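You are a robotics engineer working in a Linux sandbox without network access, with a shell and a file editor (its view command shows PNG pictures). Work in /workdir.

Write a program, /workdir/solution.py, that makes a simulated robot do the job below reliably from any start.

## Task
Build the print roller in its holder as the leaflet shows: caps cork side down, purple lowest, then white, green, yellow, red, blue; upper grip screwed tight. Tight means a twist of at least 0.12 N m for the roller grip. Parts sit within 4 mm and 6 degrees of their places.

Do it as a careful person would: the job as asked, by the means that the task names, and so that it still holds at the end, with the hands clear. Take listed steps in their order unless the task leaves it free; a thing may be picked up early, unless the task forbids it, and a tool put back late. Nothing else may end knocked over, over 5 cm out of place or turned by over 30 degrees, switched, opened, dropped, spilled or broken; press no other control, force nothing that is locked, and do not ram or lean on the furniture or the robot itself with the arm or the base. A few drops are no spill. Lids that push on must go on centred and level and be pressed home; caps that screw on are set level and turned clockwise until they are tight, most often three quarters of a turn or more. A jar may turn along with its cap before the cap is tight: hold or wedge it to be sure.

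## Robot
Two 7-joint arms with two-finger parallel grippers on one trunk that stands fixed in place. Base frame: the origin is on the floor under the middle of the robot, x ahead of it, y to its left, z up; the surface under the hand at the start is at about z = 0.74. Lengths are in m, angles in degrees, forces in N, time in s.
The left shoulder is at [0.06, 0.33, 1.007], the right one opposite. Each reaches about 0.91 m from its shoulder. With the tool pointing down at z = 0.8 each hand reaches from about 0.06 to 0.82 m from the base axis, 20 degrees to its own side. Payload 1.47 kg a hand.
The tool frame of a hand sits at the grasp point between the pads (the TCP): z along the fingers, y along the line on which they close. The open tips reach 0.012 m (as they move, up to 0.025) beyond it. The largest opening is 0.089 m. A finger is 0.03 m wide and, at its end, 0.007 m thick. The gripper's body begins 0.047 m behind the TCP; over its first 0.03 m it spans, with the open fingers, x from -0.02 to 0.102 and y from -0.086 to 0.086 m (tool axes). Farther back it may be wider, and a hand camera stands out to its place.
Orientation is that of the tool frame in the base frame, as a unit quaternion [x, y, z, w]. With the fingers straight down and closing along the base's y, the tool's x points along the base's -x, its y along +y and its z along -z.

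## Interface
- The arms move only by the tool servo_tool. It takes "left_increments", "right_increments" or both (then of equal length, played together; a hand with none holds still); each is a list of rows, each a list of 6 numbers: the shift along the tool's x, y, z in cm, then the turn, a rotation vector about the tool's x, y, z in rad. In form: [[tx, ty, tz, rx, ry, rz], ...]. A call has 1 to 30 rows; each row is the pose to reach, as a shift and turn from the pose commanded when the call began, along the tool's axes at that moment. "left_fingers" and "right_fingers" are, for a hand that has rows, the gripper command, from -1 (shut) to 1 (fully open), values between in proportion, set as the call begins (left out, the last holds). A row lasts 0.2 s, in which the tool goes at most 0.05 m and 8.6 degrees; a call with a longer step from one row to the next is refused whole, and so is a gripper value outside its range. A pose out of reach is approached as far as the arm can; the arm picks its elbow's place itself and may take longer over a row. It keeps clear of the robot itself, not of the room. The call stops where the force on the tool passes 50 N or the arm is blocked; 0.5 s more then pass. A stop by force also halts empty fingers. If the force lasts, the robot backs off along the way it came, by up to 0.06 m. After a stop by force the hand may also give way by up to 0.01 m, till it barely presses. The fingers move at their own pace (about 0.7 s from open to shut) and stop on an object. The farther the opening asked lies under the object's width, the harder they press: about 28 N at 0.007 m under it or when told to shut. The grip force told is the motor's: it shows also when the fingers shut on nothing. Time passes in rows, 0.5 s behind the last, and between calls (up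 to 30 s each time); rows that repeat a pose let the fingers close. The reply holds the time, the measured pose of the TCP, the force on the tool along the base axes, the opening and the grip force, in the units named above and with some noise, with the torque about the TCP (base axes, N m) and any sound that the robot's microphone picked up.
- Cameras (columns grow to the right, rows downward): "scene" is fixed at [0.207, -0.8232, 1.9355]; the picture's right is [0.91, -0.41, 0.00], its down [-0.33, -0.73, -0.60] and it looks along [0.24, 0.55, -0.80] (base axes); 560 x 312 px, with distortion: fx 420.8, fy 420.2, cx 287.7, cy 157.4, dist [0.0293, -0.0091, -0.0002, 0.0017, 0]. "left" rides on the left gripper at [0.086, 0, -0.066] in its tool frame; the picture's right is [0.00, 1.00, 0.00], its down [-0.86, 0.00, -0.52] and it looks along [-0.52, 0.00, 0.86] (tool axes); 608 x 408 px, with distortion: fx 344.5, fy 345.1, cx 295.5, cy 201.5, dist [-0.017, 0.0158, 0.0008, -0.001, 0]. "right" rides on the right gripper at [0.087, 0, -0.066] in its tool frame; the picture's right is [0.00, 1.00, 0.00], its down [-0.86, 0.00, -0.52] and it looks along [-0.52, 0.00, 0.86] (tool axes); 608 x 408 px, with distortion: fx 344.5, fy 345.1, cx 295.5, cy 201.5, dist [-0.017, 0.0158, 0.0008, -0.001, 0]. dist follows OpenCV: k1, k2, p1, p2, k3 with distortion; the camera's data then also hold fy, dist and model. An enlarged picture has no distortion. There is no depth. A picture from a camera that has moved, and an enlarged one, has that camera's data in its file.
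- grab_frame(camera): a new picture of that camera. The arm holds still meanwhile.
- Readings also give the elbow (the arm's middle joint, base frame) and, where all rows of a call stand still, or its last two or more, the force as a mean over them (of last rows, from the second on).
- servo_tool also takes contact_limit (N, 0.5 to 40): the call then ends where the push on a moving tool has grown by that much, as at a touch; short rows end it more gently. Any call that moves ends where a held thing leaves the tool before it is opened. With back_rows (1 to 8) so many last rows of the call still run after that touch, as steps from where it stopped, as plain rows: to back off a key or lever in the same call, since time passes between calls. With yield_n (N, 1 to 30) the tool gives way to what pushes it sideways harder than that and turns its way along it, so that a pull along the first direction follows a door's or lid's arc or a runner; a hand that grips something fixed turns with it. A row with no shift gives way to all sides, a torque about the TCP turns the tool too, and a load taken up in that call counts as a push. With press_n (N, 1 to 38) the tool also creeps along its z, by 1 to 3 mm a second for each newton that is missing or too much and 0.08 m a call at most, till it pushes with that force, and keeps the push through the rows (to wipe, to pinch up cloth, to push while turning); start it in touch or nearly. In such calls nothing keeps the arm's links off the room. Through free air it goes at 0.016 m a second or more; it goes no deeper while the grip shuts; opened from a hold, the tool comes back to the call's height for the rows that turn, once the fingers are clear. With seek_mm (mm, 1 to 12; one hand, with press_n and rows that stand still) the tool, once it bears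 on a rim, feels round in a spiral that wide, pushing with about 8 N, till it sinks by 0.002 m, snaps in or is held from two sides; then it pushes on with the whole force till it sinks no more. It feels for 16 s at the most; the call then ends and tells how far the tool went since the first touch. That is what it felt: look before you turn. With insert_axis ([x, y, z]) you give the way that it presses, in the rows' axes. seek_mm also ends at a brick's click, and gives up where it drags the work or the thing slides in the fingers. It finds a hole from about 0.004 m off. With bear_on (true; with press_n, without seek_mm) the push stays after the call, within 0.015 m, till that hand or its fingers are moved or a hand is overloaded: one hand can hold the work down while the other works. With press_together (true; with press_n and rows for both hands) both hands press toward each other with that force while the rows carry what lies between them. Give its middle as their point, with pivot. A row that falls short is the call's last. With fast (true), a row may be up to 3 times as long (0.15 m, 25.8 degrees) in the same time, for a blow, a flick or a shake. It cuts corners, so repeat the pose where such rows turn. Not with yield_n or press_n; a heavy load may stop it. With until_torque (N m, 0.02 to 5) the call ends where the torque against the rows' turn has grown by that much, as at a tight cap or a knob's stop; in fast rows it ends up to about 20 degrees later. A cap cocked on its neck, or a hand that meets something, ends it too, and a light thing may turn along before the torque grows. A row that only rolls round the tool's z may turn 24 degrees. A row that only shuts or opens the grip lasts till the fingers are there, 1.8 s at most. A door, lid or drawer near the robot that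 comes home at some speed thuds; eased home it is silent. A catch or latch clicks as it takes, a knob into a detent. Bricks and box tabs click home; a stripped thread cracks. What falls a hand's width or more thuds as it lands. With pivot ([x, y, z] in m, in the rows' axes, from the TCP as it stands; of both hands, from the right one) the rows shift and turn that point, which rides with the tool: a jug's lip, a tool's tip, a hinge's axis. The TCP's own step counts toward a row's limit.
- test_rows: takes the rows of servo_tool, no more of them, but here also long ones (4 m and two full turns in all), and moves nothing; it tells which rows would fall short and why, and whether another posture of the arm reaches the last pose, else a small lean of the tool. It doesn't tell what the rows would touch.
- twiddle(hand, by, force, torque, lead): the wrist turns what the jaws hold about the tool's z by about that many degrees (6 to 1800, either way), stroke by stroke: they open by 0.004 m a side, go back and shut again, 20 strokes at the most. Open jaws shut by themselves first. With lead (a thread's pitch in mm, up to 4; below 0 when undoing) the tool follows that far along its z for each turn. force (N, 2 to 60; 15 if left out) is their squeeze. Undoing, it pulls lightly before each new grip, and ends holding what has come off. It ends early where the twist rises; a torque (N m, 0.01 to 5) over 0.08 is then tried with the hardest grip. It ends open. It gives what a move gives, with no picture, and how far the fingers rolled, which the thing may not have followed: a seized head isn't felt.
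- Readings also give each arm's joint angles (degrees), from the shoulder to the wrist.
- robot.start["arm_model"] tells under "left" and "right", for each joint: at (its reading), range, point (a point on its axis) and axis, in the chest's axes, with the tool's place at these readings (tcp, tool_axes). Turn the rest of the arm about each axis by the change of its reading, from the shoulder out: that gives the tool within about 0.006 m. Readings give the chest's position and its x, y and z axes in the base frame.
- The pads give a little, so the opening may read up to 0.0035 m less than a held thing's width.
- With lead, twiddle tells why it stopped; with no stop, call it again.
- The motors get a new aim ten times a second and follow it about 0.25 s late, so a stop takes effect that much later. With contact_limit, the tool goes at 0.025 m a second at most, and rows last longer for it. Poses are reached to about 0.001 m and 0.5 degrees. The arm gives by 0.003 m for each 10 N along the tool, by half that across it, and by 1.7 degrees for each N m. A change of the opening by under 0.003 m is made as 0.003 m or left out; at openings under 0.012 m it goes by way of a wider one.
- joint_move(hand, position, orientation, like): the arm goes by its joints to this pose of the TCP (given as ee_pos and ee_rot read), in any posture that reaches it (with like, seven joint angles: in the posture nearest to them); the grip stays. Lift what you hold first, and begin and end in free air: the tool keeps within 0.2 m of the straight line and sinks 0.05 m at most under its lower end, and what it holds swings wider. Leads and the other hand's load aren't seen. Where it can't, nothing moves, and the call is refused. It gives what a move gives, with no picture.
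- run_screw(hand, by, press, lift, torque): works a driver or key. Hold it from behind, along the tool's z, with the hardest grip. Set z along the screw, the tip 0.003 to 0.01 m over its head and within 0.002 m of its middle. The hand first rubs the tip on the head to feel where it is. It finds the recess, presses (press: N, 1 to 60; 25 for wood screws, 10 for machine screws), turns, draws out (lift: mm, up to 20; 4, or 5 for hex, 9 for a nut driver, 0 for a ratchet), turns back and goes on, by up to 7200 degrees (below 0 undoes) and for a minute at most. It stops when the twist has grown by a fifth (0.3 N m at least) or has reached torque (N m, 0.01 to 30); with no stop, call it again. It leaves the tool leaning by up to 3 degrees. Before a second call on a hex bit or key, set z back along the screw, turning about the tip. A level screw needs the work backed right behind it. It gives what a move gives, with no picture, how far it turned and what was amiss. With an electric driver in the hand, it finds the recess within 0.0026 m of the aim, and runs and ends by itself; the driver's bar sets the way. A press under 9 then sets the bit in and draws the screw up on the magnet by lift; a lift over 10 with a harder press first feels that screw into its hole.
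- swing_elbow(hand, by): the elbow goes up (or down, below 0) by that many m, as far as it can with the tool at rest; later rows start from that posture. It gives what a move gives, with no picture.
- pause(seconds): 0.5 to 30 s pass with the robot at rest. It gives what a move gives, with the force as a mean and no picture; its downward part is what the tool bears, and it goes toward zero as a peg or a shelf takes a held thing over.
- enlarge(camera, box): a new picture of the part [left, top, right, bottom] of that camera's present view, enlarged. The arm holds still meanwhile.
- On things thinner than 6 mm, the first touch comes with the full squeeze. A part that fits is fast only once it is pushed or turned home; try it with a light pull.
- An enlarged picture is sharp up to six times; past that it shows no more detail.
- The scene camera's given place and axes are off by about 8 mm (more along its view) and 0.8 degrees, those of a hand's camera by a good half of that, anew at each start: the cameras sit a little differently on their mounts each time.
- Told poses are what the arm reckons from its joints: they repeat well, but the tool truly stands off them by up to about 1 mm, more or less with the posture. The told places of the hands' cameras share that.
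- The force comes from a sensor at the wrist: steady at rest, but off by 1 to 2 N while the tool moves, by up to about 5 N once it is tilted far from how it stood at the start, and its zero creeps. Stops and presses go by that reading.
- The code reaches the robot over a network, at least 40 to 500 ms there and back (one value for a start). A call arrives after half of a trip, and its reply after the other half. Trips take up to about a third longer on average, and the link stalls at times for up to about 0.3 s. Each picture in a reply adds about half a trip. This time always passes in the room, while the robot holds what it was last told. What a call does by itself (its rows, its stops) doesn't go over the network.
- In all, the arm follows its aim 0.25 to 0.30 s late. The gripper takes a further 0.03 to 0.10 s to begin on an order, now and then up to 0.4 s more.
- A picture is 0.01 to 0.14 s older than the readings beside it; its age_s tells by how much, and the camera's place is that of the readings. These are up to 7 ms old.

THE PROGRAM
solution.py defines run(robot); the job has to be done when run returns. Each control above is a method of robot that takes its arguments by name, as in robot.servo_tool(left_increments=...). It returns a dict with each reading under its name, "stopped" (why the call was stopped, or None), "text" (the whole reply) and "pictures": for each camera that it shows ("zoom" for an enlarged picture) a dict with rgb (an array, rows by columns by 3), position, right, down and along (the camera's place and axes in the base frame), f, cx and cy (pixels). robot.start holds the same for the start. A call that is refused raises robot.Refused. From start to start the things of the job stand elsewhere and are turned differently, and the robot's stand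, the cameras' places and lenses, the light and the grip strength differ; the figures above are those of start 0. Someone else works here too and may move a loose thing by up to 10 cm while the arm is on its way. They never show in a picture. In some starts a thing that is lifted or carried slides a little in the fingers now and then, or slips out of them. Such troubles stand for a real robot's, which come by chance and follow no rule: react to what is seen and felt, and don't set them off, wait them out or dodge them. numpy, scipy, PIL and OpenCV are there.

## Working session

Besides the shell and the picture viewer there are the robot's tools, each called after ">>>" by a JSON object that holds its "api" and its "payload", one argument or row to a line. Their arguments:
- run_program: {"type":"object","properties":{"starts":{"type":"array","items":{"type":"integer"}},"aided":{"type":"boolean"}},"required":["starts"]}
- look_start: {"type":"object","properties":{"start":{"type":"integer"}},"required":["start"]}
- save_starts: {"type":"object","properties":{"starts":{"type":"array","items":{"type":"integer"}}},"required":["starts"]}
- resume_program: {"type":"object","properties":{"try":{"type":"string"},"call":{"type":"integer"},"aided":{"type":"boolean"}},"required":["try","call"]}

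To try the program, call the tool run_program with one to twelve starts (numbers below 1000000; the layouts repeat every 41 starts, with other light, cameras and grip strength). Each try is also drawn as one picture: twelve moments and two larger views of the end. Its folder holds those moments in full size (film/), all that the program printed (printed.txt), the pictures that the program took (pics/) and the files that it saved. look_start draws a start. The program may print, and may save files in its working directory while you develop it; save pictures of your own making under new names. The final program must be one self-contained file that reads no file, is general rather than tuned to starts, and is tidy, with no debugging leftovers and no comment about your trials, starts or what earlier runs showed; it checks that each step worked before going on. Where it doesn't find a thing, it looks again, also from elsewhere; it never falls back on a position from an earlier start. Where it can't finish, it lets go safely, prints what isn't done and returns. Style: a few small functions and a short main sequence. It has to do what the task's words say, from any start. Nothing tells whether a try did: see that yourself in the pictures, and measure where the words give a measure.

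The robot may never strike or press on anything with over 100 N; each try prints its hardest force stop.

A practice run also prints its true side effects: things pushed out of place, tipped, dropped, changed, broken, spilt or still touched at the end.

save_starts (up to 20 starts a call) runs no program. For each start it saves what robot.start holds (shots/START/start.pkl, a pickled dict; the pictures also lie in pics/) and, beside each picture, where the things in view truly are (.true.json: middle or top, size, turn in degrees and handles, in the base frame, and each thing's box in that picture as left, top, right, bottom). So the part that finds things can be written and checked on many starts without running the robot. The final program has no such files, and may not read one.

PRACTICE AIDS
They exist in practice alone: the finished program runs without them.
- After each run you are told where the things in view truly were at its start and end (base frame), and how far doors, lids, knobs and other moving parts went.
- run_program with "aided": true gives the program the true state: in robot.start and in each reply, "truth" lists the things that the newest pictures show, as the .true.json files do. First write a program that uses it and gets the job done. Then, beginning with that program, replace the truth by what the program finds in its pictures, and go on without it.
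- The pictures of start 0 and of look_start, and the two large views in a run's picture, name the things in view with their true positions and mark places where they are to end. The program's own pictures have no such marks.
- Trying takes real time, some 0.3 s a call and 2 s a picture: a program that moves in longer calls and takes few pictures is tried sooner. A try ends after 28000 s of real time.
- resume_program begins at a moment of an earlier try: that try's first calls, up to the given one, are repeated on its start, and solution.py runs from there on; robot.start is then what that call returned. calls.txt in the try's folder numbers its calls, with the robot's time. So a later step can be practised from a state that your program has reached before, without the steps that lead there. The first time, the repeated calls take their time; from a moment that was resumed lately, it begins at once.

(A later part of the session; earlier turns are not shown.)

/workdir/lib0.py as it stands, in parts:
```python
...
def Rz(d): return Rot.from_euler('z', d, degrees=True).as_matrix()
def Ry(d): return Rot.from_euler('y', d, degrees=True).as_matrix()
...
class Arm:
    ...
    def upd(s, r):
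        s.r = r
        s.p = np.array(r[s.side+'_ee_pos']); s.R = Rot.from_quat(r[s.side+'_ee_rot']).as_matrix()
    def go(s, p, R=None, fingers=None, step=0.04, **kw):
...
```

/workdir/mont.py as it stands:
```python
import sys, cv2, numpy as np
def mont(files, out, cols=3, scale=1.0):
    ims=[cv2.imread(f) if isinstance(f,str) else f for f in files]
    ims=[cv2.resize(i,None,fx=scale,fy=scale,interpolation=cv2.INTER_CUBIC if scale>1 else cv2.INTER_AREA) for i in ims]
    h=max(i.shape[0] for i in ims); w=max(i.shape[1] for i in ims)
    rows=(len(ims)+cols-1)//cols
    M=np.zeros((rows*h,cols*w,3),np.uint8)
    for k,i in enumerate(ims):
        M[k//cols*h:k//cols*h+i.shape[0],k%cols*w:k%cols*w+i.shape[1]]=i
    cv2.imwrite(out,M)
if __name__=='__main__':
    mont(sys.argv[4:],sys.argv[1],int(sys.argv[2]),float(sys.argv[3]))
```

View /workdir/v/a.png

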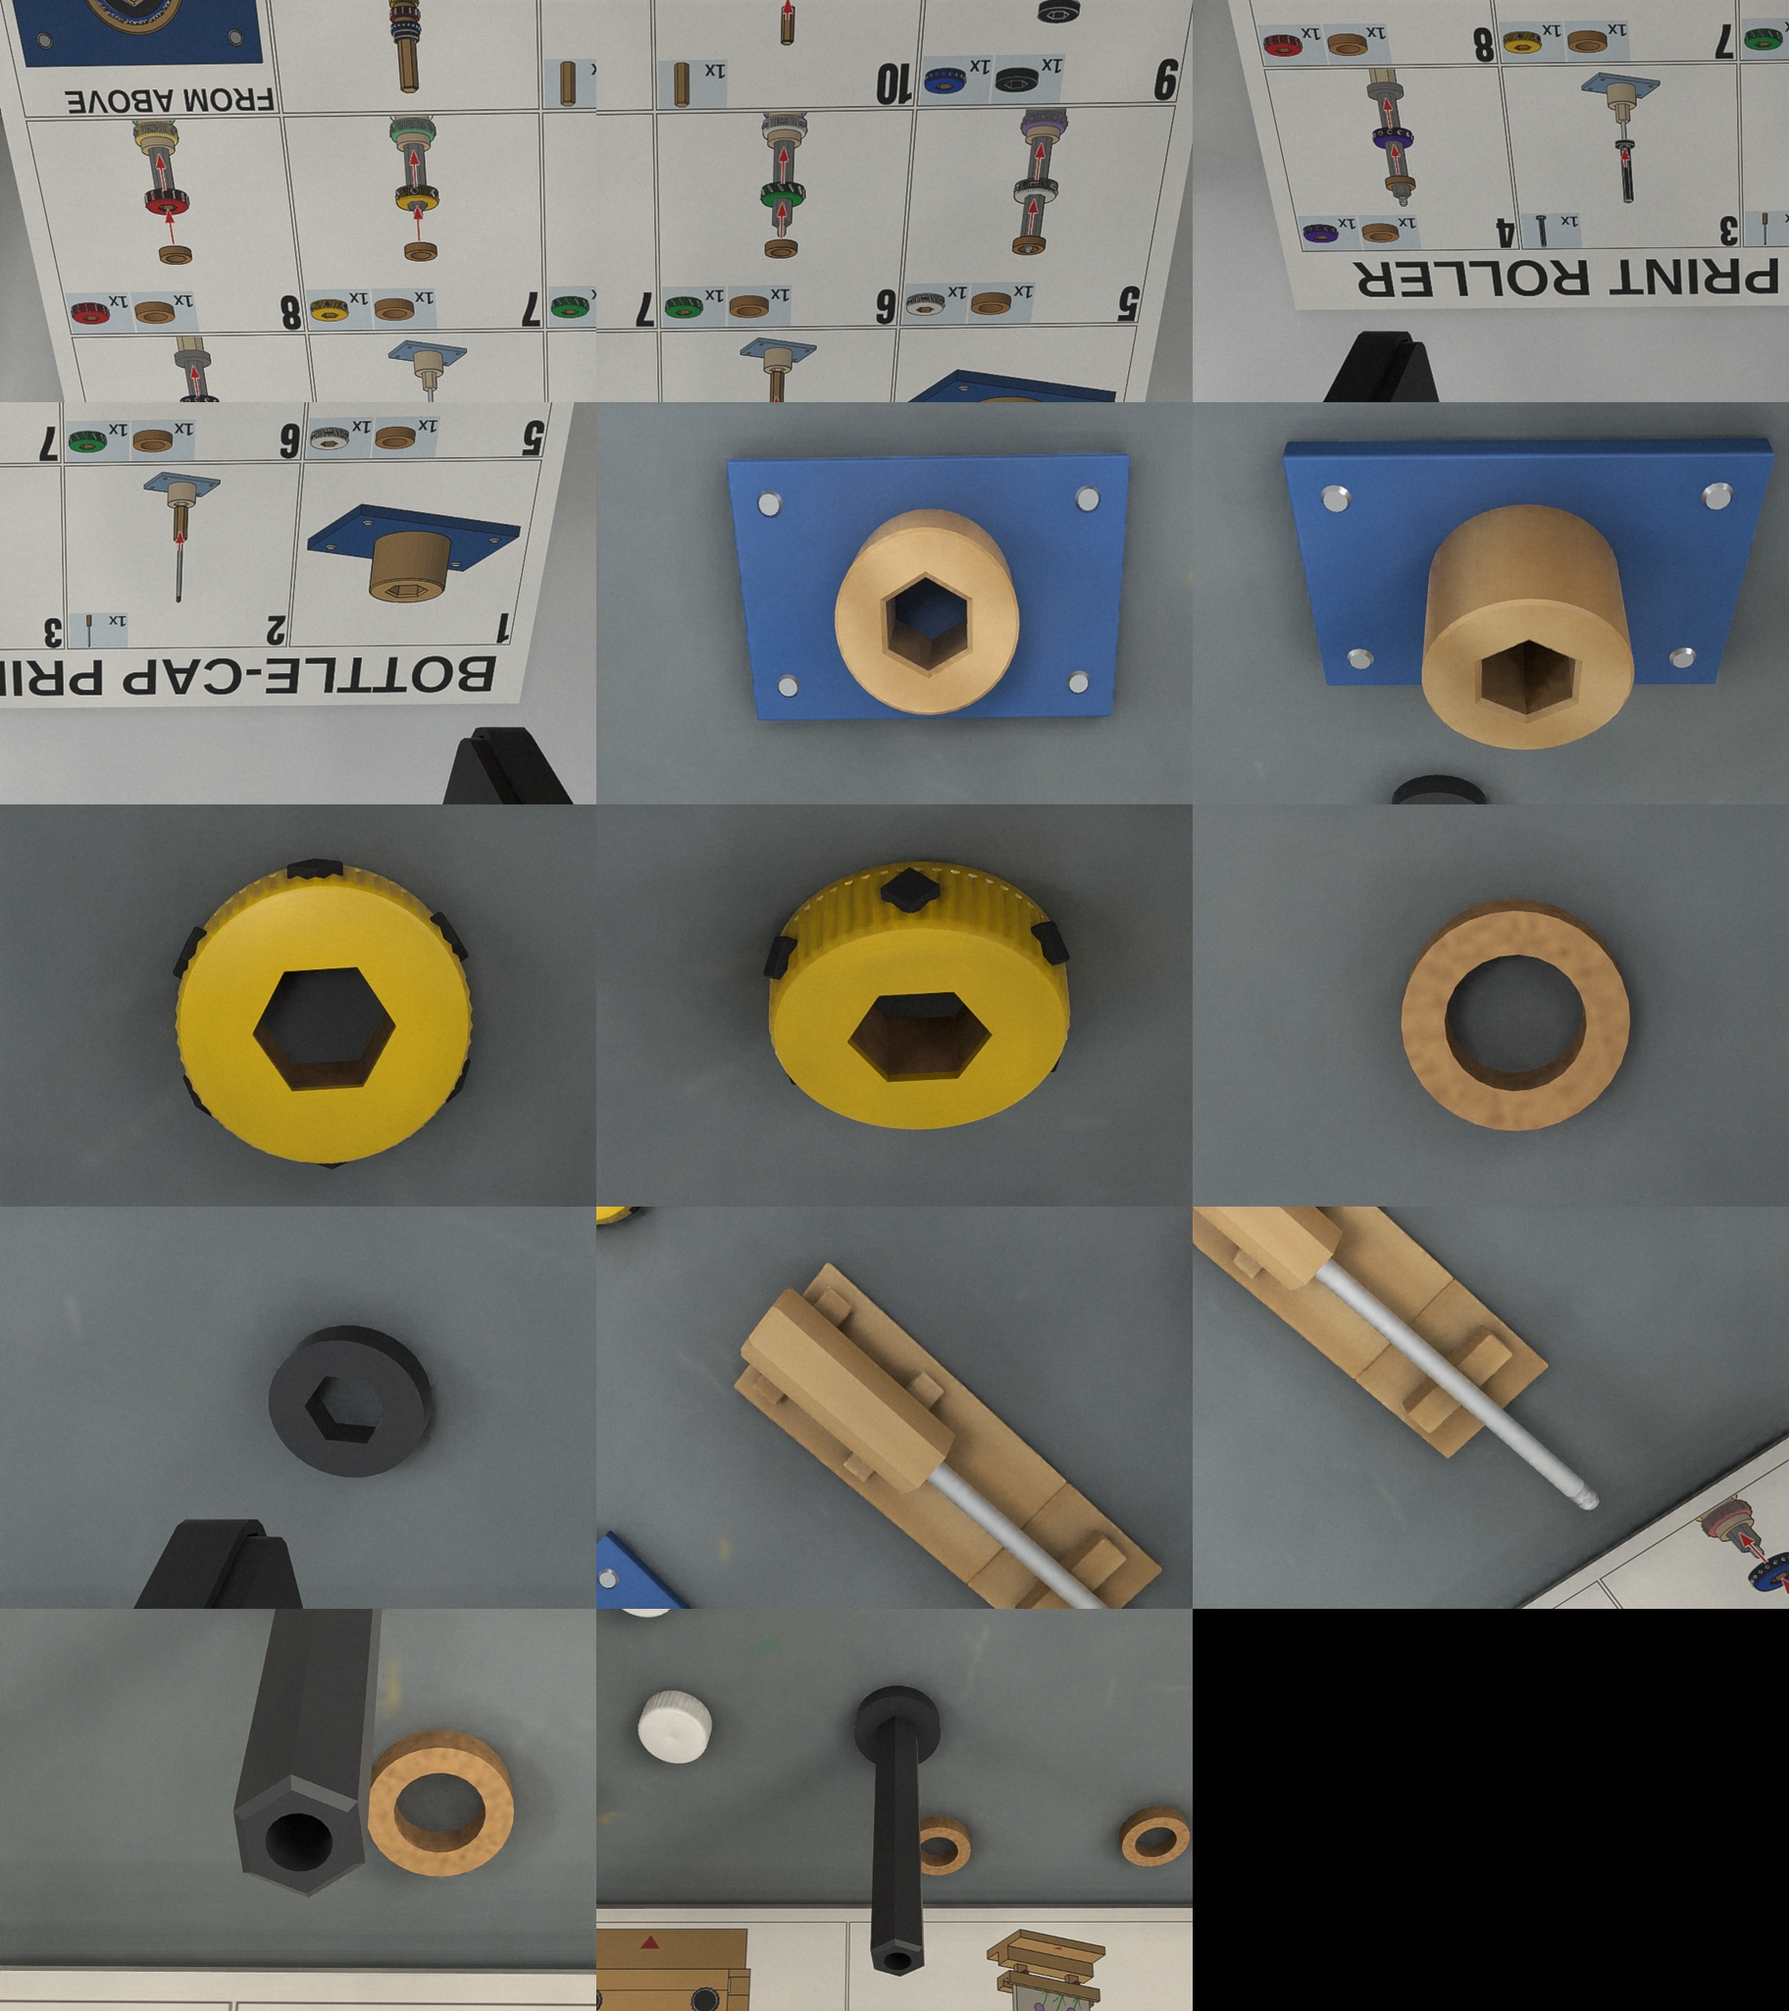

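```bash
cd /workdir; cat > an1.py <<'E'
import json,pickle,numpy as np,cv2
def ray(pic,uv):
    K=np.array([[pic['f'],0,pic['cx']],[0,pic.get('fy',pic['f']),pic['cy']],[0,0,1]])
    n=cv2.undistortPoints(np.array(uv,float).reshape(-1,1,2),K,np.array(pic.get('dist',np.zeros(5)))).reshape(-1,2)
    return n[:,:1]*pic['right']+n[:,1:]*pic['down']+pic['along']
def proj(pic,P):
    d=np.array(P).reshape(-1,3)-pic['position']
    c=np.stack([d@pic['right'],d@pic['down'],d@pic['along']],1)
    K=np.array([[pic['f'],0,pic['cx']],[0,pic.get('fy',pic['f']),pic['cy']],[0,0,1]])
    return cv2.projectPoints(c,np.zeros(3),np.zeros(3),K,np.array(pic.get('dist',np.zeros(5))))[0].reshape(-1,2)
def top(pic,z=0.745,res=0.002,x=(0.25,1.1),y=(-0.75,0.75)):
    X,Y=np.meshgrid(np.arange(x[1],x[0],-res),np.arange(y[1],y[0],-res),indexing='ij')
    P=np.stack([X,Y,0*X+z],-1).reshape(-1,3)
    d=P-pic['position']; c=np.stack([d@pic['right'],d@pic['down'],d@pic['along']],1)
    uv=proj(pic,P); bad=(c[:,2]<0.01)|(np.abs(c[:,0]/c[:,2])>1.2)|(np.abs(c[:,1]/c[:,2])>1)
    uv[bad]=-10
    uv=uv.reshape(X.shape+(2,)).astype(np.float32)
    return cv2.remap(pic['rgb'],uv[...,0],uv[...,1],cv2.INTER_LINEAR)
if __name__=='__main__':
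  ims=[]
  for s in range(30):
    st=pickle.load(open(f'shots/{s}/start.pkl','rb'))
    T=json.load(open(f'shots/{s}/pics/000_scene.true.json'))['things']
    far=[]
    for t in T:
        if 'bottle' in t['name'] or 'rest' in t['name']: continue
        c=np.array(t['centre'][:2]); d=min(np.linalg.norm(c-[0.06,0.33]),np.linalg.norm(c-[0.06,-0.33]))
        far.append((round(d,3),t['name']))
    far.sort(reverse=True)
    res=[]
    for cam in ('left','right','scene'):
        im=top(st['pictures'][cam])
        hsv=cv2.cvtColor(im,cv2.COLOR_RGB2HSV)
        m=((hsv[...,0]>98)&(hsv[...,0]<116)&(hsv[...,1]>110)&(hsv[...,2]>40)).astype(np.uint8)
        m[:130]=0
        m=cv2.morphologyEx(m,cv2.MORPH_CLOSE,np.ones((3,3)))
        cs=cv2.findContours(m,cv2.RETR_EXTERNAL,cv2.CHAIN_APPROX_NONE)[0]
        for c in cs:
            (u,v),(w,h),a=cv2.minAreaRect(c)
            if max(w,h)>52 and min(w,h)>33: res.append((cam[0],round(1.1-v*0.002,3),round(0.75-u*0.002,3),round(w*2),round(h*2),round(a)))
    print(s,[(float(a),b) for a,b in far[:2]],res[:2], np.round(st['left_ee_pos'],2),np.round(st['right_ee_pos'],2))
    ims.append(top(st['pictures']['scene'])[:,:,::-1])
  from mont import mont
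  mont(ims[:12],'v/a.png',3,0.8)
E
python3 an1.py
```

```text
0 [(0.756, 'end disc'), (0.751, 'cork ring')] [('l', 0.64, 0.014, 80, 116, 90), ('r', 0.643, 0.012, 82, 124, 90)] [0.49 0.11 1.  ] [ 0.44 -0.22  1.05]
1 [(0.72, 'cork ring'), (0.716, 'cork ring')] [('l', 0.593, 0.047, 82, 122, 90), ('r', 0.587, 0.062, 82, 124, 90)] [0.35 0.17 1.1 ] [ 0.44 -0.15  1.05]
2 [(0.852, 'white print cap'), (0.758, 'blue print cap')] [('l', 0.632, 0.107, 80, 118, 90), ('s', 0.647, 0.089, 114, 74, 0)] [0.4  0.29 1.04] [ 0.39 -0.56  1.07]
3 [(0.811, 'end disc'), (0.761, 'cork ring')] [('l', 0.59, -0.039, 80, 122, 90), ('r', 0.59, -0.045, 80, 118, 90)] [0.4  0.23 1.04] [ 0.43 -0.17  1.05]
4 [(0.758, 'white print cap'), (0.748, 'cork ring')] [('l', 0.638, 0.013, 114, 76, 0), ('r', 0.637, 0.008, 82, 120, 90)] [0.47 0.22 1.03] [ 0.45 -0.12  1.02]
5 [(0.797, 'cork ring'), (0.746, 'blue print cap')] [('l', 0.59, 0.06, 80, 120, 90), ('r', 0.591, 0.053, 78, 118, 90)] [0.41 0.21 1.06] [ 0.37 -0.12  1.09]
6 [(0.706, 'cork ring'), (0.695, 'cork ring')] [('l', 0.588, 0.052, 80, 120, 90), ('r', 0.583, 0.056, 82, 120, 90)] [0.43 0.17 1.04] [ 0.44 -0.15  1.05]
7 [(0.811, 'yellow print cap'), (0.693, 'roller core')] [('r', 0.588, -0.043, 118, 80, 0), ('s', 0.588, -0.042, 72, 116, 90)] [0.44 0.13 1.  ] [ 0.36 -0.14  1.1 ]
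8 [(0.818, 'yellow print cap'), (0.707, 'cork ring')] [('l', 0.584, 0.157, 80, 114, 90), ('r', 0.587, 0.159, 82, 122, 90)] [0.38 0.26 1.06] [ 0.37 -0.12  1.07]
9 [(0.731, 'end disc'), (0.695, 'cork ring')] [('l', 0.583, -0.042, 82, 120, 90), ('s', 0.591, -0.051, 82, 122, 90)] [0.36 0.14 1.09] [ 0.45 -0.67  1.04]
10 [(0.798, 'cork ring'), (0.757, 'roller grip')] [('l', 0.591, 0.056, 80, 121, 89), ('r', 0.588, 0.054, 80, 120, 90)] [0.48 0.24 1.01] [ 0.43 -0.18  1.03]
11 [(0.774, 'red print cap'), (0.739, 'white print cap')] [('l', 0.585, 0.052, 78, 112, 90), ('s', 0.587, 0.06, 74, 112, 90)] [0.37 0.14 1.09] [ 0.6  -0.28  0.99]
12 [(0.741, 'roller core'), (0.692, 'end disc')] [('l', 0.591, 0.051, 78, 118, 90), ('r', 0.586, 0.059, 84, 122, 90)] [0.4  0.24 1.1 ] [ 0.45 -0.09  1.01]
13 [(0.713, 'red print cap'), (0.699, 'roller core')] [('l', 0.589, -0.046, 120, 82, 0), ('r', 0.598, -0.038, 84, 124, 90)] [0.45 0.11 1.02] [ 0.48 -0.21  1.  ]
14 [(0.718, 'red print cap'), (0.688, 'violet print cap')] [('l', 0.588, -0.105, 84, 122, 90), ('r', 0.583, -0.094, 120, 80, 1)] [0.45 0.1  0.99] [ 0.4  -0.24  1.07]
15 [(0.757, 'red print cap'), (0.752, 'yellow print cap')] [('l', 0.595, 0.051, 82, 122, 90), ('r', 0.59, 0.052, 80, 120, 90)] [0.42 0.2  1.05] [ 0.42 -0.19  1.06]
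16 [(0.716, 'roller grip'), (0.714, 'white print cap')] [('l', 0.583, 0.056, 82, 120, 90), ('r', 0.592, 0.053, 118, 80, 0)] [0.41 0.21 1.06] [ 0.43 -0.16  1.01]
17 [(0.822, 'red print cap'), (0.735, 'roller core')] [('l', 0.585, 0.056, 82, 120, 90), ('r', 0.591, 0.056, 82, 120, 90)] [0.4  0.24 1.1 ] [ 0.45 -0.1   1.04]
18 [(0.728, 'white print cap'), (0.723, 'end disc')] [('l', 0.579, 0.052, 82, 120, 90), ('r', 0.586, 0.055, 80, 122, 90)] [0.44 0.25 1.01] [ 0.43 -0.17  1.01]
19 [(0.707, 'cork ring'), (0.706, 'roller grip')] [('l', 0.58, 0.157, 80, 118, 90), ('r', 0.59, 0.15, 80, 108, 90)] [0.37 0.12 1.1 ] [ 0.43 -0.18  1.02]
20 [(0.807, 'yellow print cap'), (0.756, 'roller core')] [('l', 0.628, 0.006, 116, 80, 0), ('r', 0.637, 0.008, 82, 120, 90)] [0.37 0.12 1.09] [ 0.43 -0.18  1.07]
21 [(0.823, 'cork ring'), (0.714, 'roller core')] [('l', 0.585, 0.06, 78, 116, 90), ('r', 0.58, 0.046, 78, 117, 89)] [0.41 0.21 1.04] [ 0.44 -0.15  1.04]
22 [(0.808, 'yellow print cap'), (0.781, 'cork ring')] [('l', 0.639, 0.005, 82, 118, 90), ('r', 0.633, 0.01, 82, 120, 90)] [0.44 0.16 1.07] [ 0.44 -0.15  1.03]
23 [(0.694, 'end disc'), (0.675, 'cork ring')] [('l', 0.59, 0.05, 80, 120, 90), ('r', 0.587, 0.049, 78, 118, 90)] [0.4  0.23 1.08] [ 0.42 -0.19  1.04]
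24 [(0.765, 'white print cap'), (0.755, 'green print cap')] [('l', 0.637, 0.103, 82, 118, 90), ('r', 0.636, 0.104, 80, 120, 90)] [0.43 0.16 1.02] [ 0.37 -0.14  1.1 ]
25 [(0.777, 'end disc'), (0.712, 'roller core')] [('l', 0.596, -0.052, 84, 124, 90), ('r', 0.589, -0.048, 82, 120, 90)] [0.36 0.15 1.09] [ 0.4  -0.23  1.06]
26 [(0.778, 'red print cap'), (0.756, 'cork ring')] [('l', 0.582, 0.045, 80, 118, 90), ('r', 0.585, 0.066, 82, 124, 90)] [0.45 0.12 1.05] [ 0.35 -0.17  1.1 ]
27 [(0.776, 'yellow print cap'), (0.69, 'roller core')] [('l', 0.593, 0.0, 78, 120, 90), ('r', 0.585, 0.002, 119, 80, 1)] [0.44 0.24 1.05] [ 0.38 -0.11  1.09]
28 [(0.772, 'red print cap'), (0.772, 'cork ring')] [('l', 0.642, 0.105, 80, 118, 90)] [0.45 0.21 1.01] [ 0.45 -0.67  1.04]
29 [(0.732, 'cork ring'), (0.693, 'roller core')] [('l', 0.587, 0.058, 82, 120, 90), ('r', 0.584, 0.056, 84, 124, 90)] [0.42 0.2  1.08] [ 0.43 -0.16  1.04]
```

View /workdir/v/a.png

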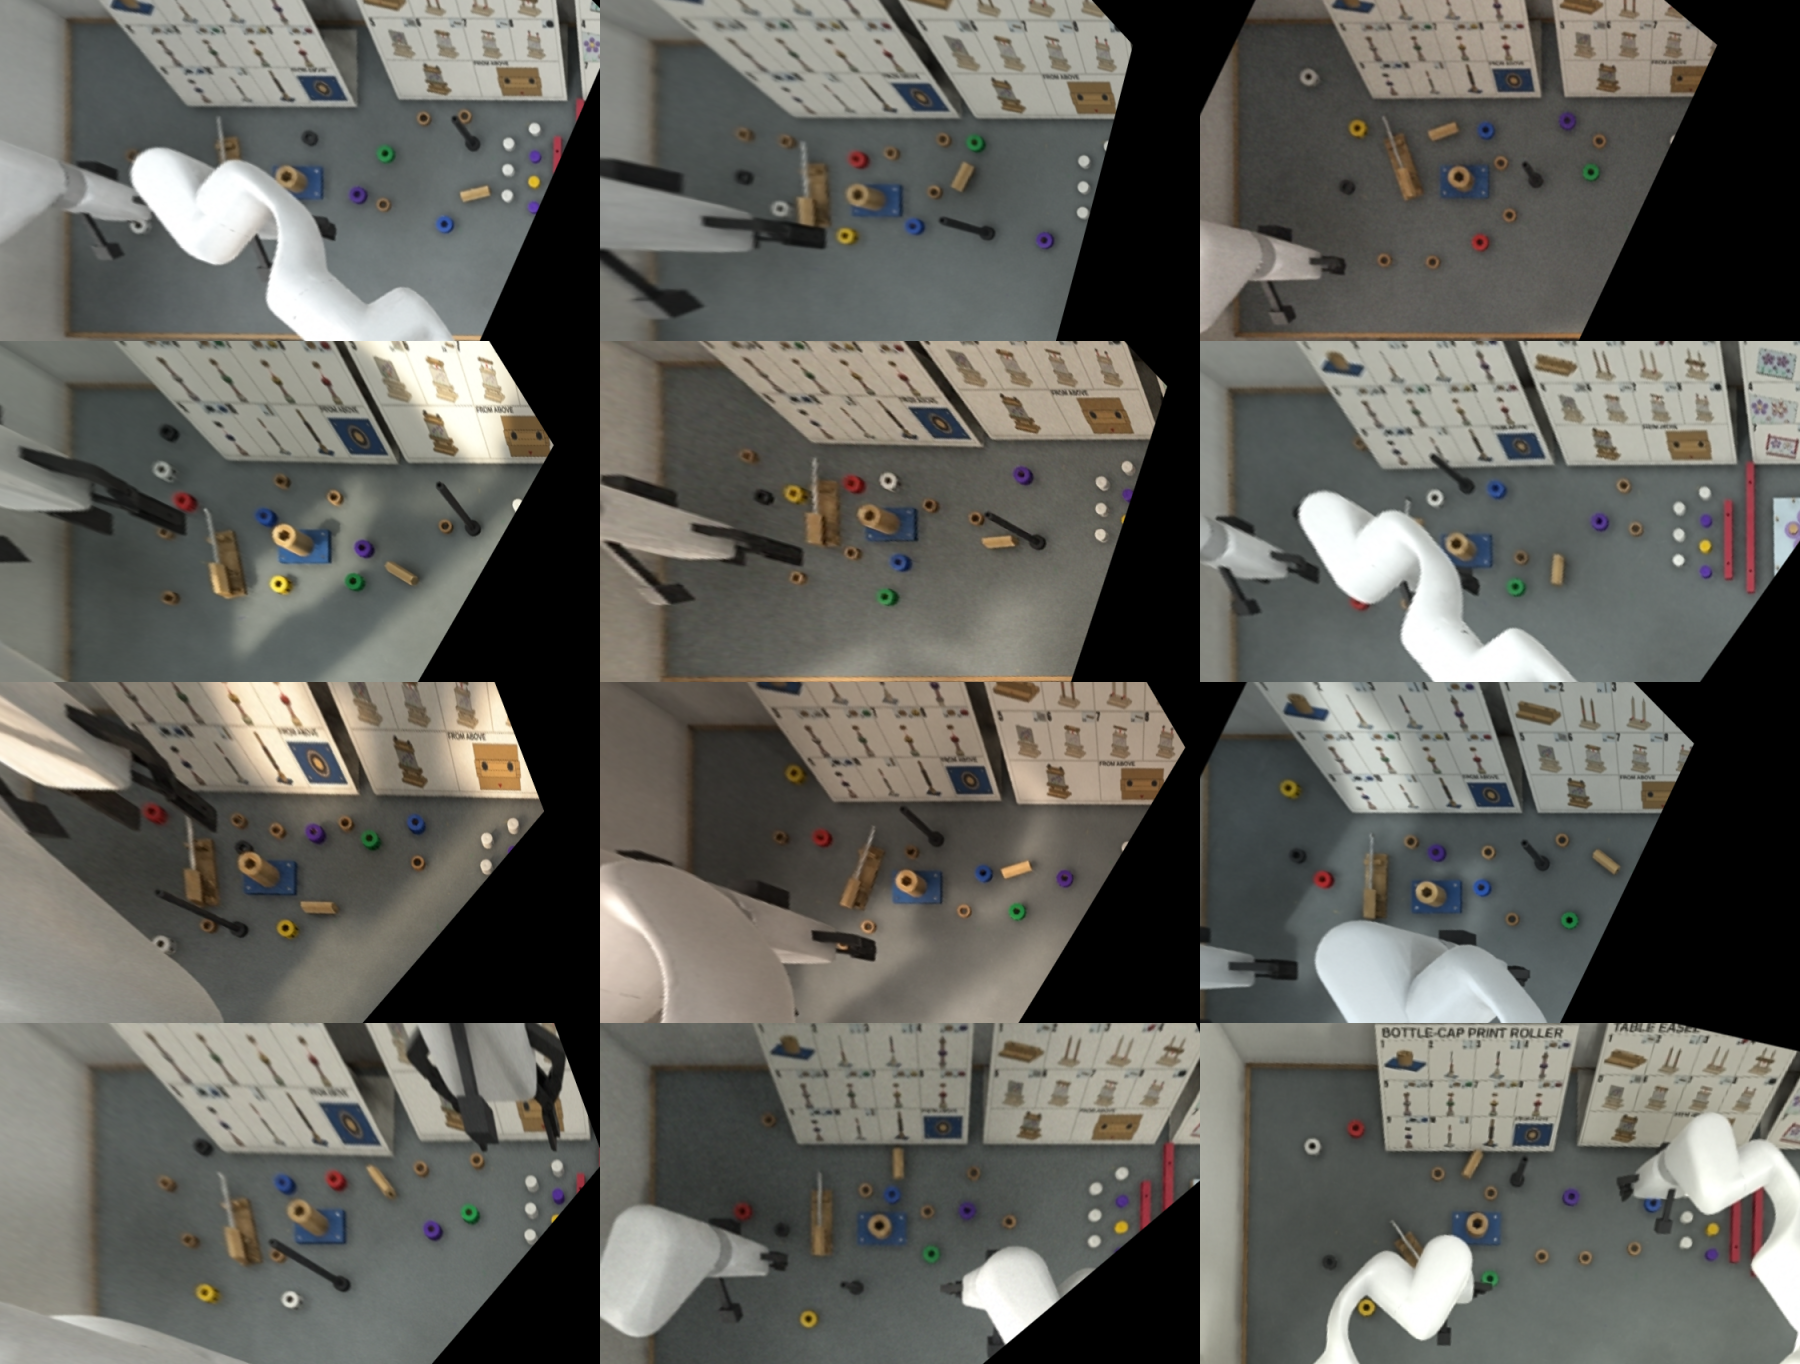

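```bash
cd /workdir; cat > kin.py <<'E'
import numpy as np
from scipy.spatial.transform import Rotation as Rot
def rotv(v):
    a=np.linalg.norm(v)
    if a<1e-12: return np.eye(3)
    x,y,z=v/a; K=np.array([[0,-z,y],[z,0,-x],[-y,x,0]])
    return np.eye(3)+np.sin(a)*K+(1-np.cos(a))*K@K
class Kin:
    def __init__(s,start,side):
        m=start['arm_model'][side]; C=np.array(start['chest axes']).T; o=np.array(start['chest position'])
        s.at=np.radians(m['at']); s.range=np.radians(m['range'])
        s.pt=np.array(m['point'])@C.T+o; s.ax=np.array(m['axis'])@C.T; s.ax/=np.linalg.norm(s.ax,axis=1)[:,None]
        s.tcp=C@m['tcp']+o; s.R0=C@np.array(m['tool_axes']).T
    def fk(s,q):
        R=np.eye(3); t=np.zeros(3); P=[];A=[]
        for i in range(7):
            P.append(R@s.pt[i]+t); A.append(R@s.ax[i])
            Ri=rotv(s.ax[i]*(q[i]-s.at[i]))
            t=t+R@(s.pt[i]-Ri@s.pt[i]); R=R@Ri
        return R@s.tcp+t, R@s.R0, np.array(P), np.array(A)
    def ik(s,p,R,q0,rest=None,n=80):
        q=np.array(q0,float); rest=q.copy() if rest is None else rest
        for i in range(n):
            pp,RR,P,A=s.fk(q)
            e=np.r_[p-pp,0.2*Rot.from_matrix(R@RR.T).as_rotvec()]
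            J=np.vstack([np.cross(A,pp-P).T,0.2*A.T])
            Ji=J.T@np.linalg.inv(J@J.T+1e-4*np.eye(6))
            dq=Ji@e+(0.2 if i<n-20 else 0)*(np.eye(7)-np.linalg.pinv(J)@J)@(rest-q)
            dq*=min(1,0.3/np.abs(dq).max())
            q=np.clip(q+dq,s.range[:,0]+0.03,s.range[:,1]-0.03)
        return q,np.linalg.norm(e)
E
cat > t1.py <<'E'
import pickle,numpy as np
from kin import *
from lib0 import *
np.set_printoptions(precision=3,suppress=True,linewidth=160)
for s in (0,1,2,9,11):
    st=pickle.load(open(f'shots/{s}/start.pkl','rb'))
    print(s,st['left_joint angles'],st['right_joint angles'])
st=pickle.load(open(f'shots/0/start.pkl','rb'))
for side in ('left','right'):
    k=Kin(st,side)
    p,R,P,A=k.fk(np.zeros(7)); print(side,p,R,P,A,sep='\n')
    print(k.fk(np.radians([18.0, 2.3, 6.5, 103.9, -12.9, 51.8, -149.5]))[0])
E
python3 t1.py
```

```text
0 [19.3, 0.4, 7.6, 111.7, 0.0, 67.8, -153.1] [98.3, -43.3, -58.7, 117.6, -35.8, 88.8, -131.0]
1 [61.2, -30.9, -23.4, 120.6, -11.7, 88.3, -138.8] [86.2, -22.1, -51.7, 116.2, -17.6, 78.4, -139.6]
2 [56.2, -36.5, -37.2, 129.4, -21.3, 81.7, -152.1] [-46.4, -15.5, 9.4, 115.5, 2.5, 79.8, 142.3]
9 [61.4, -25.8, -23.0, 120.0, -9.8, 84.0, -138.5] [-27.2, 7.4, -15.2, 95.7, 2.0, 77.1, 137.3]
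11 [61.3, -24.9, -22.7, 119.1, -9.4, 84.2, -138.6] [-57.0, 39.4, 83.5, 95.1, -39.6, 81.9, -148.8]
left
[-0.041  0.33   1.889]
[[-1.  0. -0.]
 [-0. -1.  0.]
 [-0.  0.  1.]]
[[ 0.06   0.33   1.007]
 [ 0.06   0.33   1.007]
 [ 0.06   0.33   1.3  ]
 [ 0.113  0.33   1.3  ]
 [ 0.035  0.33   1.642]
 [ 0.035  0.33   1.642]
 [-0.041  0.33   1.739]]
[[ 0.  0. -1.]
 [-0.  1.  0.]
 [ 0. -0. -1.]
 [-0.  1.  0.]
 [ 0.  0. -1.]
 [-0.  1. -0.]
 [ 0. -0. -1.]]
[0.6  0.12 1.08]
right
[-0.041 -0.33   1.889]
[[-1.  0.  0.]
 [-0. -1.  0.]
 [ 0.  0.  1.]]
[[ 0.06  -0.33   1.007]
 [ 0.06  -0.33   1.007]
 [ 0.06  -0.33   1.3  ]
 [ 0.113 -0.33   1.3  ]
 [ 0.035 -0.33   1.642]
 [ 0.035 -0.33   1.642]
 [-0.041 -0.33   1.739]]
[[ 0.  0.  1.]
 [-0.  1.  0.]
 [ 0.  0.  1.]
 [-0.  1. -0.]
 [ 0.  0.  1.]
 [-0.  1. -0.]
 [ 0.  0.  1.]]
[ 0.6  -0.12  1.08]
```

```bash
cd /workdir; cat >> lib0.py <<'E'
def pose(az, lean):
    """tool leaning outward along azimuth az, camera on the outer/upper side"""
    return Rz(az) @ Ry(-lean) @ np.diag([1.0,-1.0,-1.0])
def jm(A, p, R, like=None):
    kw = {} if like is None else {'like': [float(x) for x in like]}
    r = A.robot.joint_move(hand=A.side, position=[float(x) for x in p], orientation=[float(x) for x in Rot.from_matrix(R).as_quat()], **kw)
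    A.upd(r); print('jm', r['time_s'], r['stopped'], A.p, r[A.side+'_joint angles']); return r
E
cat lib0.py > solution.py; cat >> solution.py <<'E'
def run(robot):
    L = Arm(robot, 'left'); Rr = Arm(robot, 'right')
    jm(L, [0.45,0.25,1.0], pose(0,0), [10,0,0,110,0,70,10])
    jm(Rr, [0.45,-0.25,1.0], pose(0,0), [10,0,0,110,0,70,10])
    # right camera looks along +y
    Rt = pose(90,59) @ Rz(180)
    try:
        jm(Rr, [0.47,-0.02,1.05], Rt)
    except robot.Refused as e: print(e)
    def shots():
        robot.grab_frame(camera='right')
    for f in (1,-0.2,-1):
        L.go([0.45,0.25,1.03], pose(0,0), fingers=f); r=L.go([0.45,0.25,1.03], pose(0,0)); r=L.go([0.45,0.25,1.03], pose(0,0)); print(r['left_opening']); shots(); robot.grab_frame(camera='left')
    L.go([0.45,0.25,1.03], pose(90,0), fingers=1); shots()
    L.go([0.45,0.25,1.03], pose(90,0), fingers=-0.2);L.go([0.45,0.25,1.03], pose(90,0)); shots()
    L.go([0.45,0.2,1.05], pose(0,0), fingers=-0.2);L.go([0.45,0.2,1.05], pose(0,0)); shots()
    robot.enlarge(camera='right', box=[200,100,400,260])
    jm(Rr, [0.45,-0.25,1.0], pose(0,0), [10,0,0,110,0,70,10])
    for f,lean in ((1,0),(0.3,0),(-0.1,0),(-0.5,0),(-0.9,0),(-0.1,15),(-0.1,30),(-0.1,45),(-0.1,-15)):
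        R = pose(0,lean)
        Rr.go([0.45,-0.25,0.80], R, fingers=f); Rr.go([0.45,-0.25,0.78], R)
        r = Rr.go([0.45,-0.25,0.74], R, step=0.002, contact_limit=3)
        print(f, lean, r['stopped'], Rr.p, r['right_opening'], r['right_ft_force'], r['right_moment'], r['time_s'])
        Rr.go([0.45,-0.25,0.80], R)
    print(r['text'])
E
```

```text
(no output)
```

>>> {"api": "run_program", "payload": {
  "starts": [0],
  "aided": true
}}

```text
start 0: the program ran to its end; ended at 88 s after 64 calls; force stops 0; side effects: none; picture: runs/005_start0/film.png
truly, at the start (base frame, m): roller axle middle [0.689, 0.174, 0.763], turned -172.0 degrees; roller core middle [0.74, -0.429, 0.804], turned -24.0 degrees; violet print cap middle [0.608, -0.146, 0.746], turned 178.0 degrees; cork ring middle [0.585, -0.209, 0.744], turned -7.0 degrees; white print cap middle [0.528, 0.395, 0.746], turned -57.0 degrees; cork ring middle [0.702, 0.414, 0.744], turned 147.0 degrees; green print cap middle [0.711, -0.215, 0.746], turned 104.0 degrees; cork ring middle [0.801, -0.308, 0.744], turned 147.0 degrees; yellow print cap middle [0.514, 0.152, 0.746], turned -117.0 degrees; cork ring middle [0.48, 0.249, 0.744], turned 12.0 degrees; red print cap middle [0.68, 0.29, 0.746], turned 93.0 degrees; cork ring middle [0.807, -0.41, 0.744], turned -110.0 degrees; blue print cap middle [0.537, -0.362, 0.746], turned 179.0 degrees; end disc middle [0.751, -0.023, 0.744], turned -7.0 degrees; roller grip middle [0.614, -0.44, 0.751], turned -76.0 degrees; axle rest middle [0.669, 0.171, 0.749], turned -82.0 degrees
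truly, at the end (base frame, m): roller axle middle [0.689, 0.174, 0.763], turned -172.0 degrees; roller core middle [0.74, -0.429, 0.804], turned -24.0 degrees; violet print cap middle [0.608, -0.146, 0.746], turned 178.0 degrees; cork ring middle [0.585, -0.209, 0.744], turned -7.0 degrees; white print cap middle [0.528, 0.395, 0.746], turned -57.0 degrees; cork ring middle [0.702, 0.414, 0.744], turned 147.0 degrees; green print cap middle [0.711, -0.215, 0.746], turned 104.0 degrees; cork ring middle [0.801, -0.308, 0.744], turned 147.0 degrees; yellow print cap middle [0.514, 0.152, 0.746], turned -117.0 degrees; cork ring middle [0.48, 0.249, 0.744], turned 12.0 degrees; red print cap middle [0.68, 0.29, 0.746], turned 93.0 degrees; cork ring middle [0.807, -0.41, 0.744], turned -110.0 degrees; blue print cap middle [0.537, -0.362, 0.746], turned 179.0 degrees; end disc middle [0.751, -0.023, 0.744], turned -7.0 degrees; roller grip middle [0.614, -0.44, 0.751], turned -76.0 degrees; white bottle cap middle [0.609, -0.519, 0.746], turned 77.0 degrees
the row's line, as far along as the tool got [ 0.4507 -0.25    0.7641] 0.04 [-0.2, -0.3, 0.4] [0.05, -0.03, 0.01] 51.4
-0.5 0 stopped in row 10 (right hand): the force on the tool changed by as much as was asked; the commanded pose now lies on the row's line, as far along as the tool got [ 0.4505 -0.25    0.765 ] 0.022 [0.0, -0.4, 0.9] [0.07, 0.04, 0.01] 57.5
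-0.9 0 stopped in row 10 (right hand): the force on the tool changed by as much as was asked; the commanded pose now lies on the row's line, as far along as the tool got [ 0.4501 -0.2502  0.7646] 0.004 [0.1, -0.3, 0.5] [0.04, 0.03, 0.0] 63.5
-0.1 15 stopped in row 9 (right hand): the force on the tool changed by as much as was asked; the commanded pose now lies on the row's line, as far along as the tool got [ 0.4495 -0.2493  0.767 ] 0.04 [0.4, 0.1, 0.3] [-0.02, 0.06, 0.02] 68.8
-0.1 30 stopped in row 8 (right hand): the force on the tool changed by as much as was asked; the commanded pose now lies on the row's line, as far along as the tool got [ 0.4496 -0.2497  0.7679] 0.04 [-0.1, -0.4, -0.1] [0.04, 0.0, 0.07] 74.5
-0.1 45 stopped in row 8 (right hand): the force on the tool changed by as much as was asked; the commanded pose now lies on the row's line, as far along as the tool got [ 0.4502 -0.2503  0.7672] 0.04 [-0.2, 0.1, -0.2] [-0.03, -0.03, 0.05] 79.9
-0.1 -15 stopped in row 8 (right hand): the force on the tool changed by as much as was asked; the commanded pose now lies on the row's line, as far along as the tool got [ 0.4498 -0.2499  0.767 ] 0.04 [0.3, 0.1, 0.7] [-0.01, 0.0, -0.01] 86.9
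time_s: 86.9
left_ee_pos: [0.4502, 0.2001, 1.0507]
left_ee_rot: [1.0, 0.001, -0.004, 0.002]
left_ft_force: [-0.2, -0.2, 0.3]
left_moment: [0.04, -0.03, -0.01]
left_opening: 0.0356
left_gripper_force: 0.1
left_joint angles: [12.0, -13.0, 5.6, 116.8, 1.6, 76.5, 17.2]
left_elbow: [0.0442, 0.3278, 1.304]
right_ee_pos: [0.4498, -0.2499, 0.767]
right_ee_rot: [0.991, 0.0, -0.134, 0.0]
right_ft_force: [0.3, 0.1, 0.7]
right_moment: [-0.01, 0.0, -0.01]
right_opening: 0.04
right_gripper_force: 0.0
right_joint angles: [7.5, 17.5, 2.8, 129.6, 2.6, 48.0, 8.3]
right_elbow: [0.1971, -0.3091, 1.271]
right joints allow a turn about the tool's z of: [210.0, -230.0]
chest position: [0.0001, -0.0002, 1.0069]
chest axes: [[1.0, 0.0, 0.0], [0.0, 1.0, 0.0], [0.0, 0.0, 1.0]]
stopped in row 8 (right hand): the force on the tool changed by as much as was asked; the commanded pose now lies on the row's line, as far along as the tool got
```

```bash
cd /workdir; head -12 runs/005_start0/printed.txt | sed 's/stopped in row.*got//' ; cd runs/005_start0/pics; python3 ../../../mont.py ../../../v/a.png 3 1 $(ls *.png | tail -n +4)
```

```text
jm 4.0 None [0.45   0.2498 0.9999] [7.7, -14.9, 3.5, 127.0, 1.1, 67.9, 10.4]
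jm 7.7 None [ 0.4499 -0.2502  1.    ] [11.0, -14.7, 0.5, 126.7, 0.1, 68.2, 11.4]
jm 9.9 None [ 0.4697 -0.0194  1.05  ] [24.6, -6.2, -5.9, 126.3, 68.4, 59.8, 70.9]
0.0887
0.0353
0.0
jm 33.0 None [ 0.4498 -0.2504  0.9993] [10.2, -15.1, 1.2, 127.3, 0.5, 67.5, 11.1]
1 0  [ 0.4502 -0.2502  0.7518] 0.0887 [0.9, -0.2, 0.6] [0.03, 0.1, -0.01] 39.5
0.3 0  [ 0.4503 -0.2501  0.7613] 0.058 [-0.2, -0.1, 0.9] [0.01, 0.0, 0.0] 45.4
-0.1 0  [ 0.4507 -0.25    0.7641] 0.04 [-0.2, -0.3, 0.4] [0.05, -0.03, 0.01] 51.4
-0.5 0  [ 0.4505 -0.25    0.765 ] 0.022 [0.0, -0.4, 0.9] [0.07, 0.04, 0.01] 57.5
-0.9 0  [ 0.4501 -0.2502  0.7646] 0.004 [0.1, -0.3, 0.5] [0.04, 0.03, 0.0] 63.5
```

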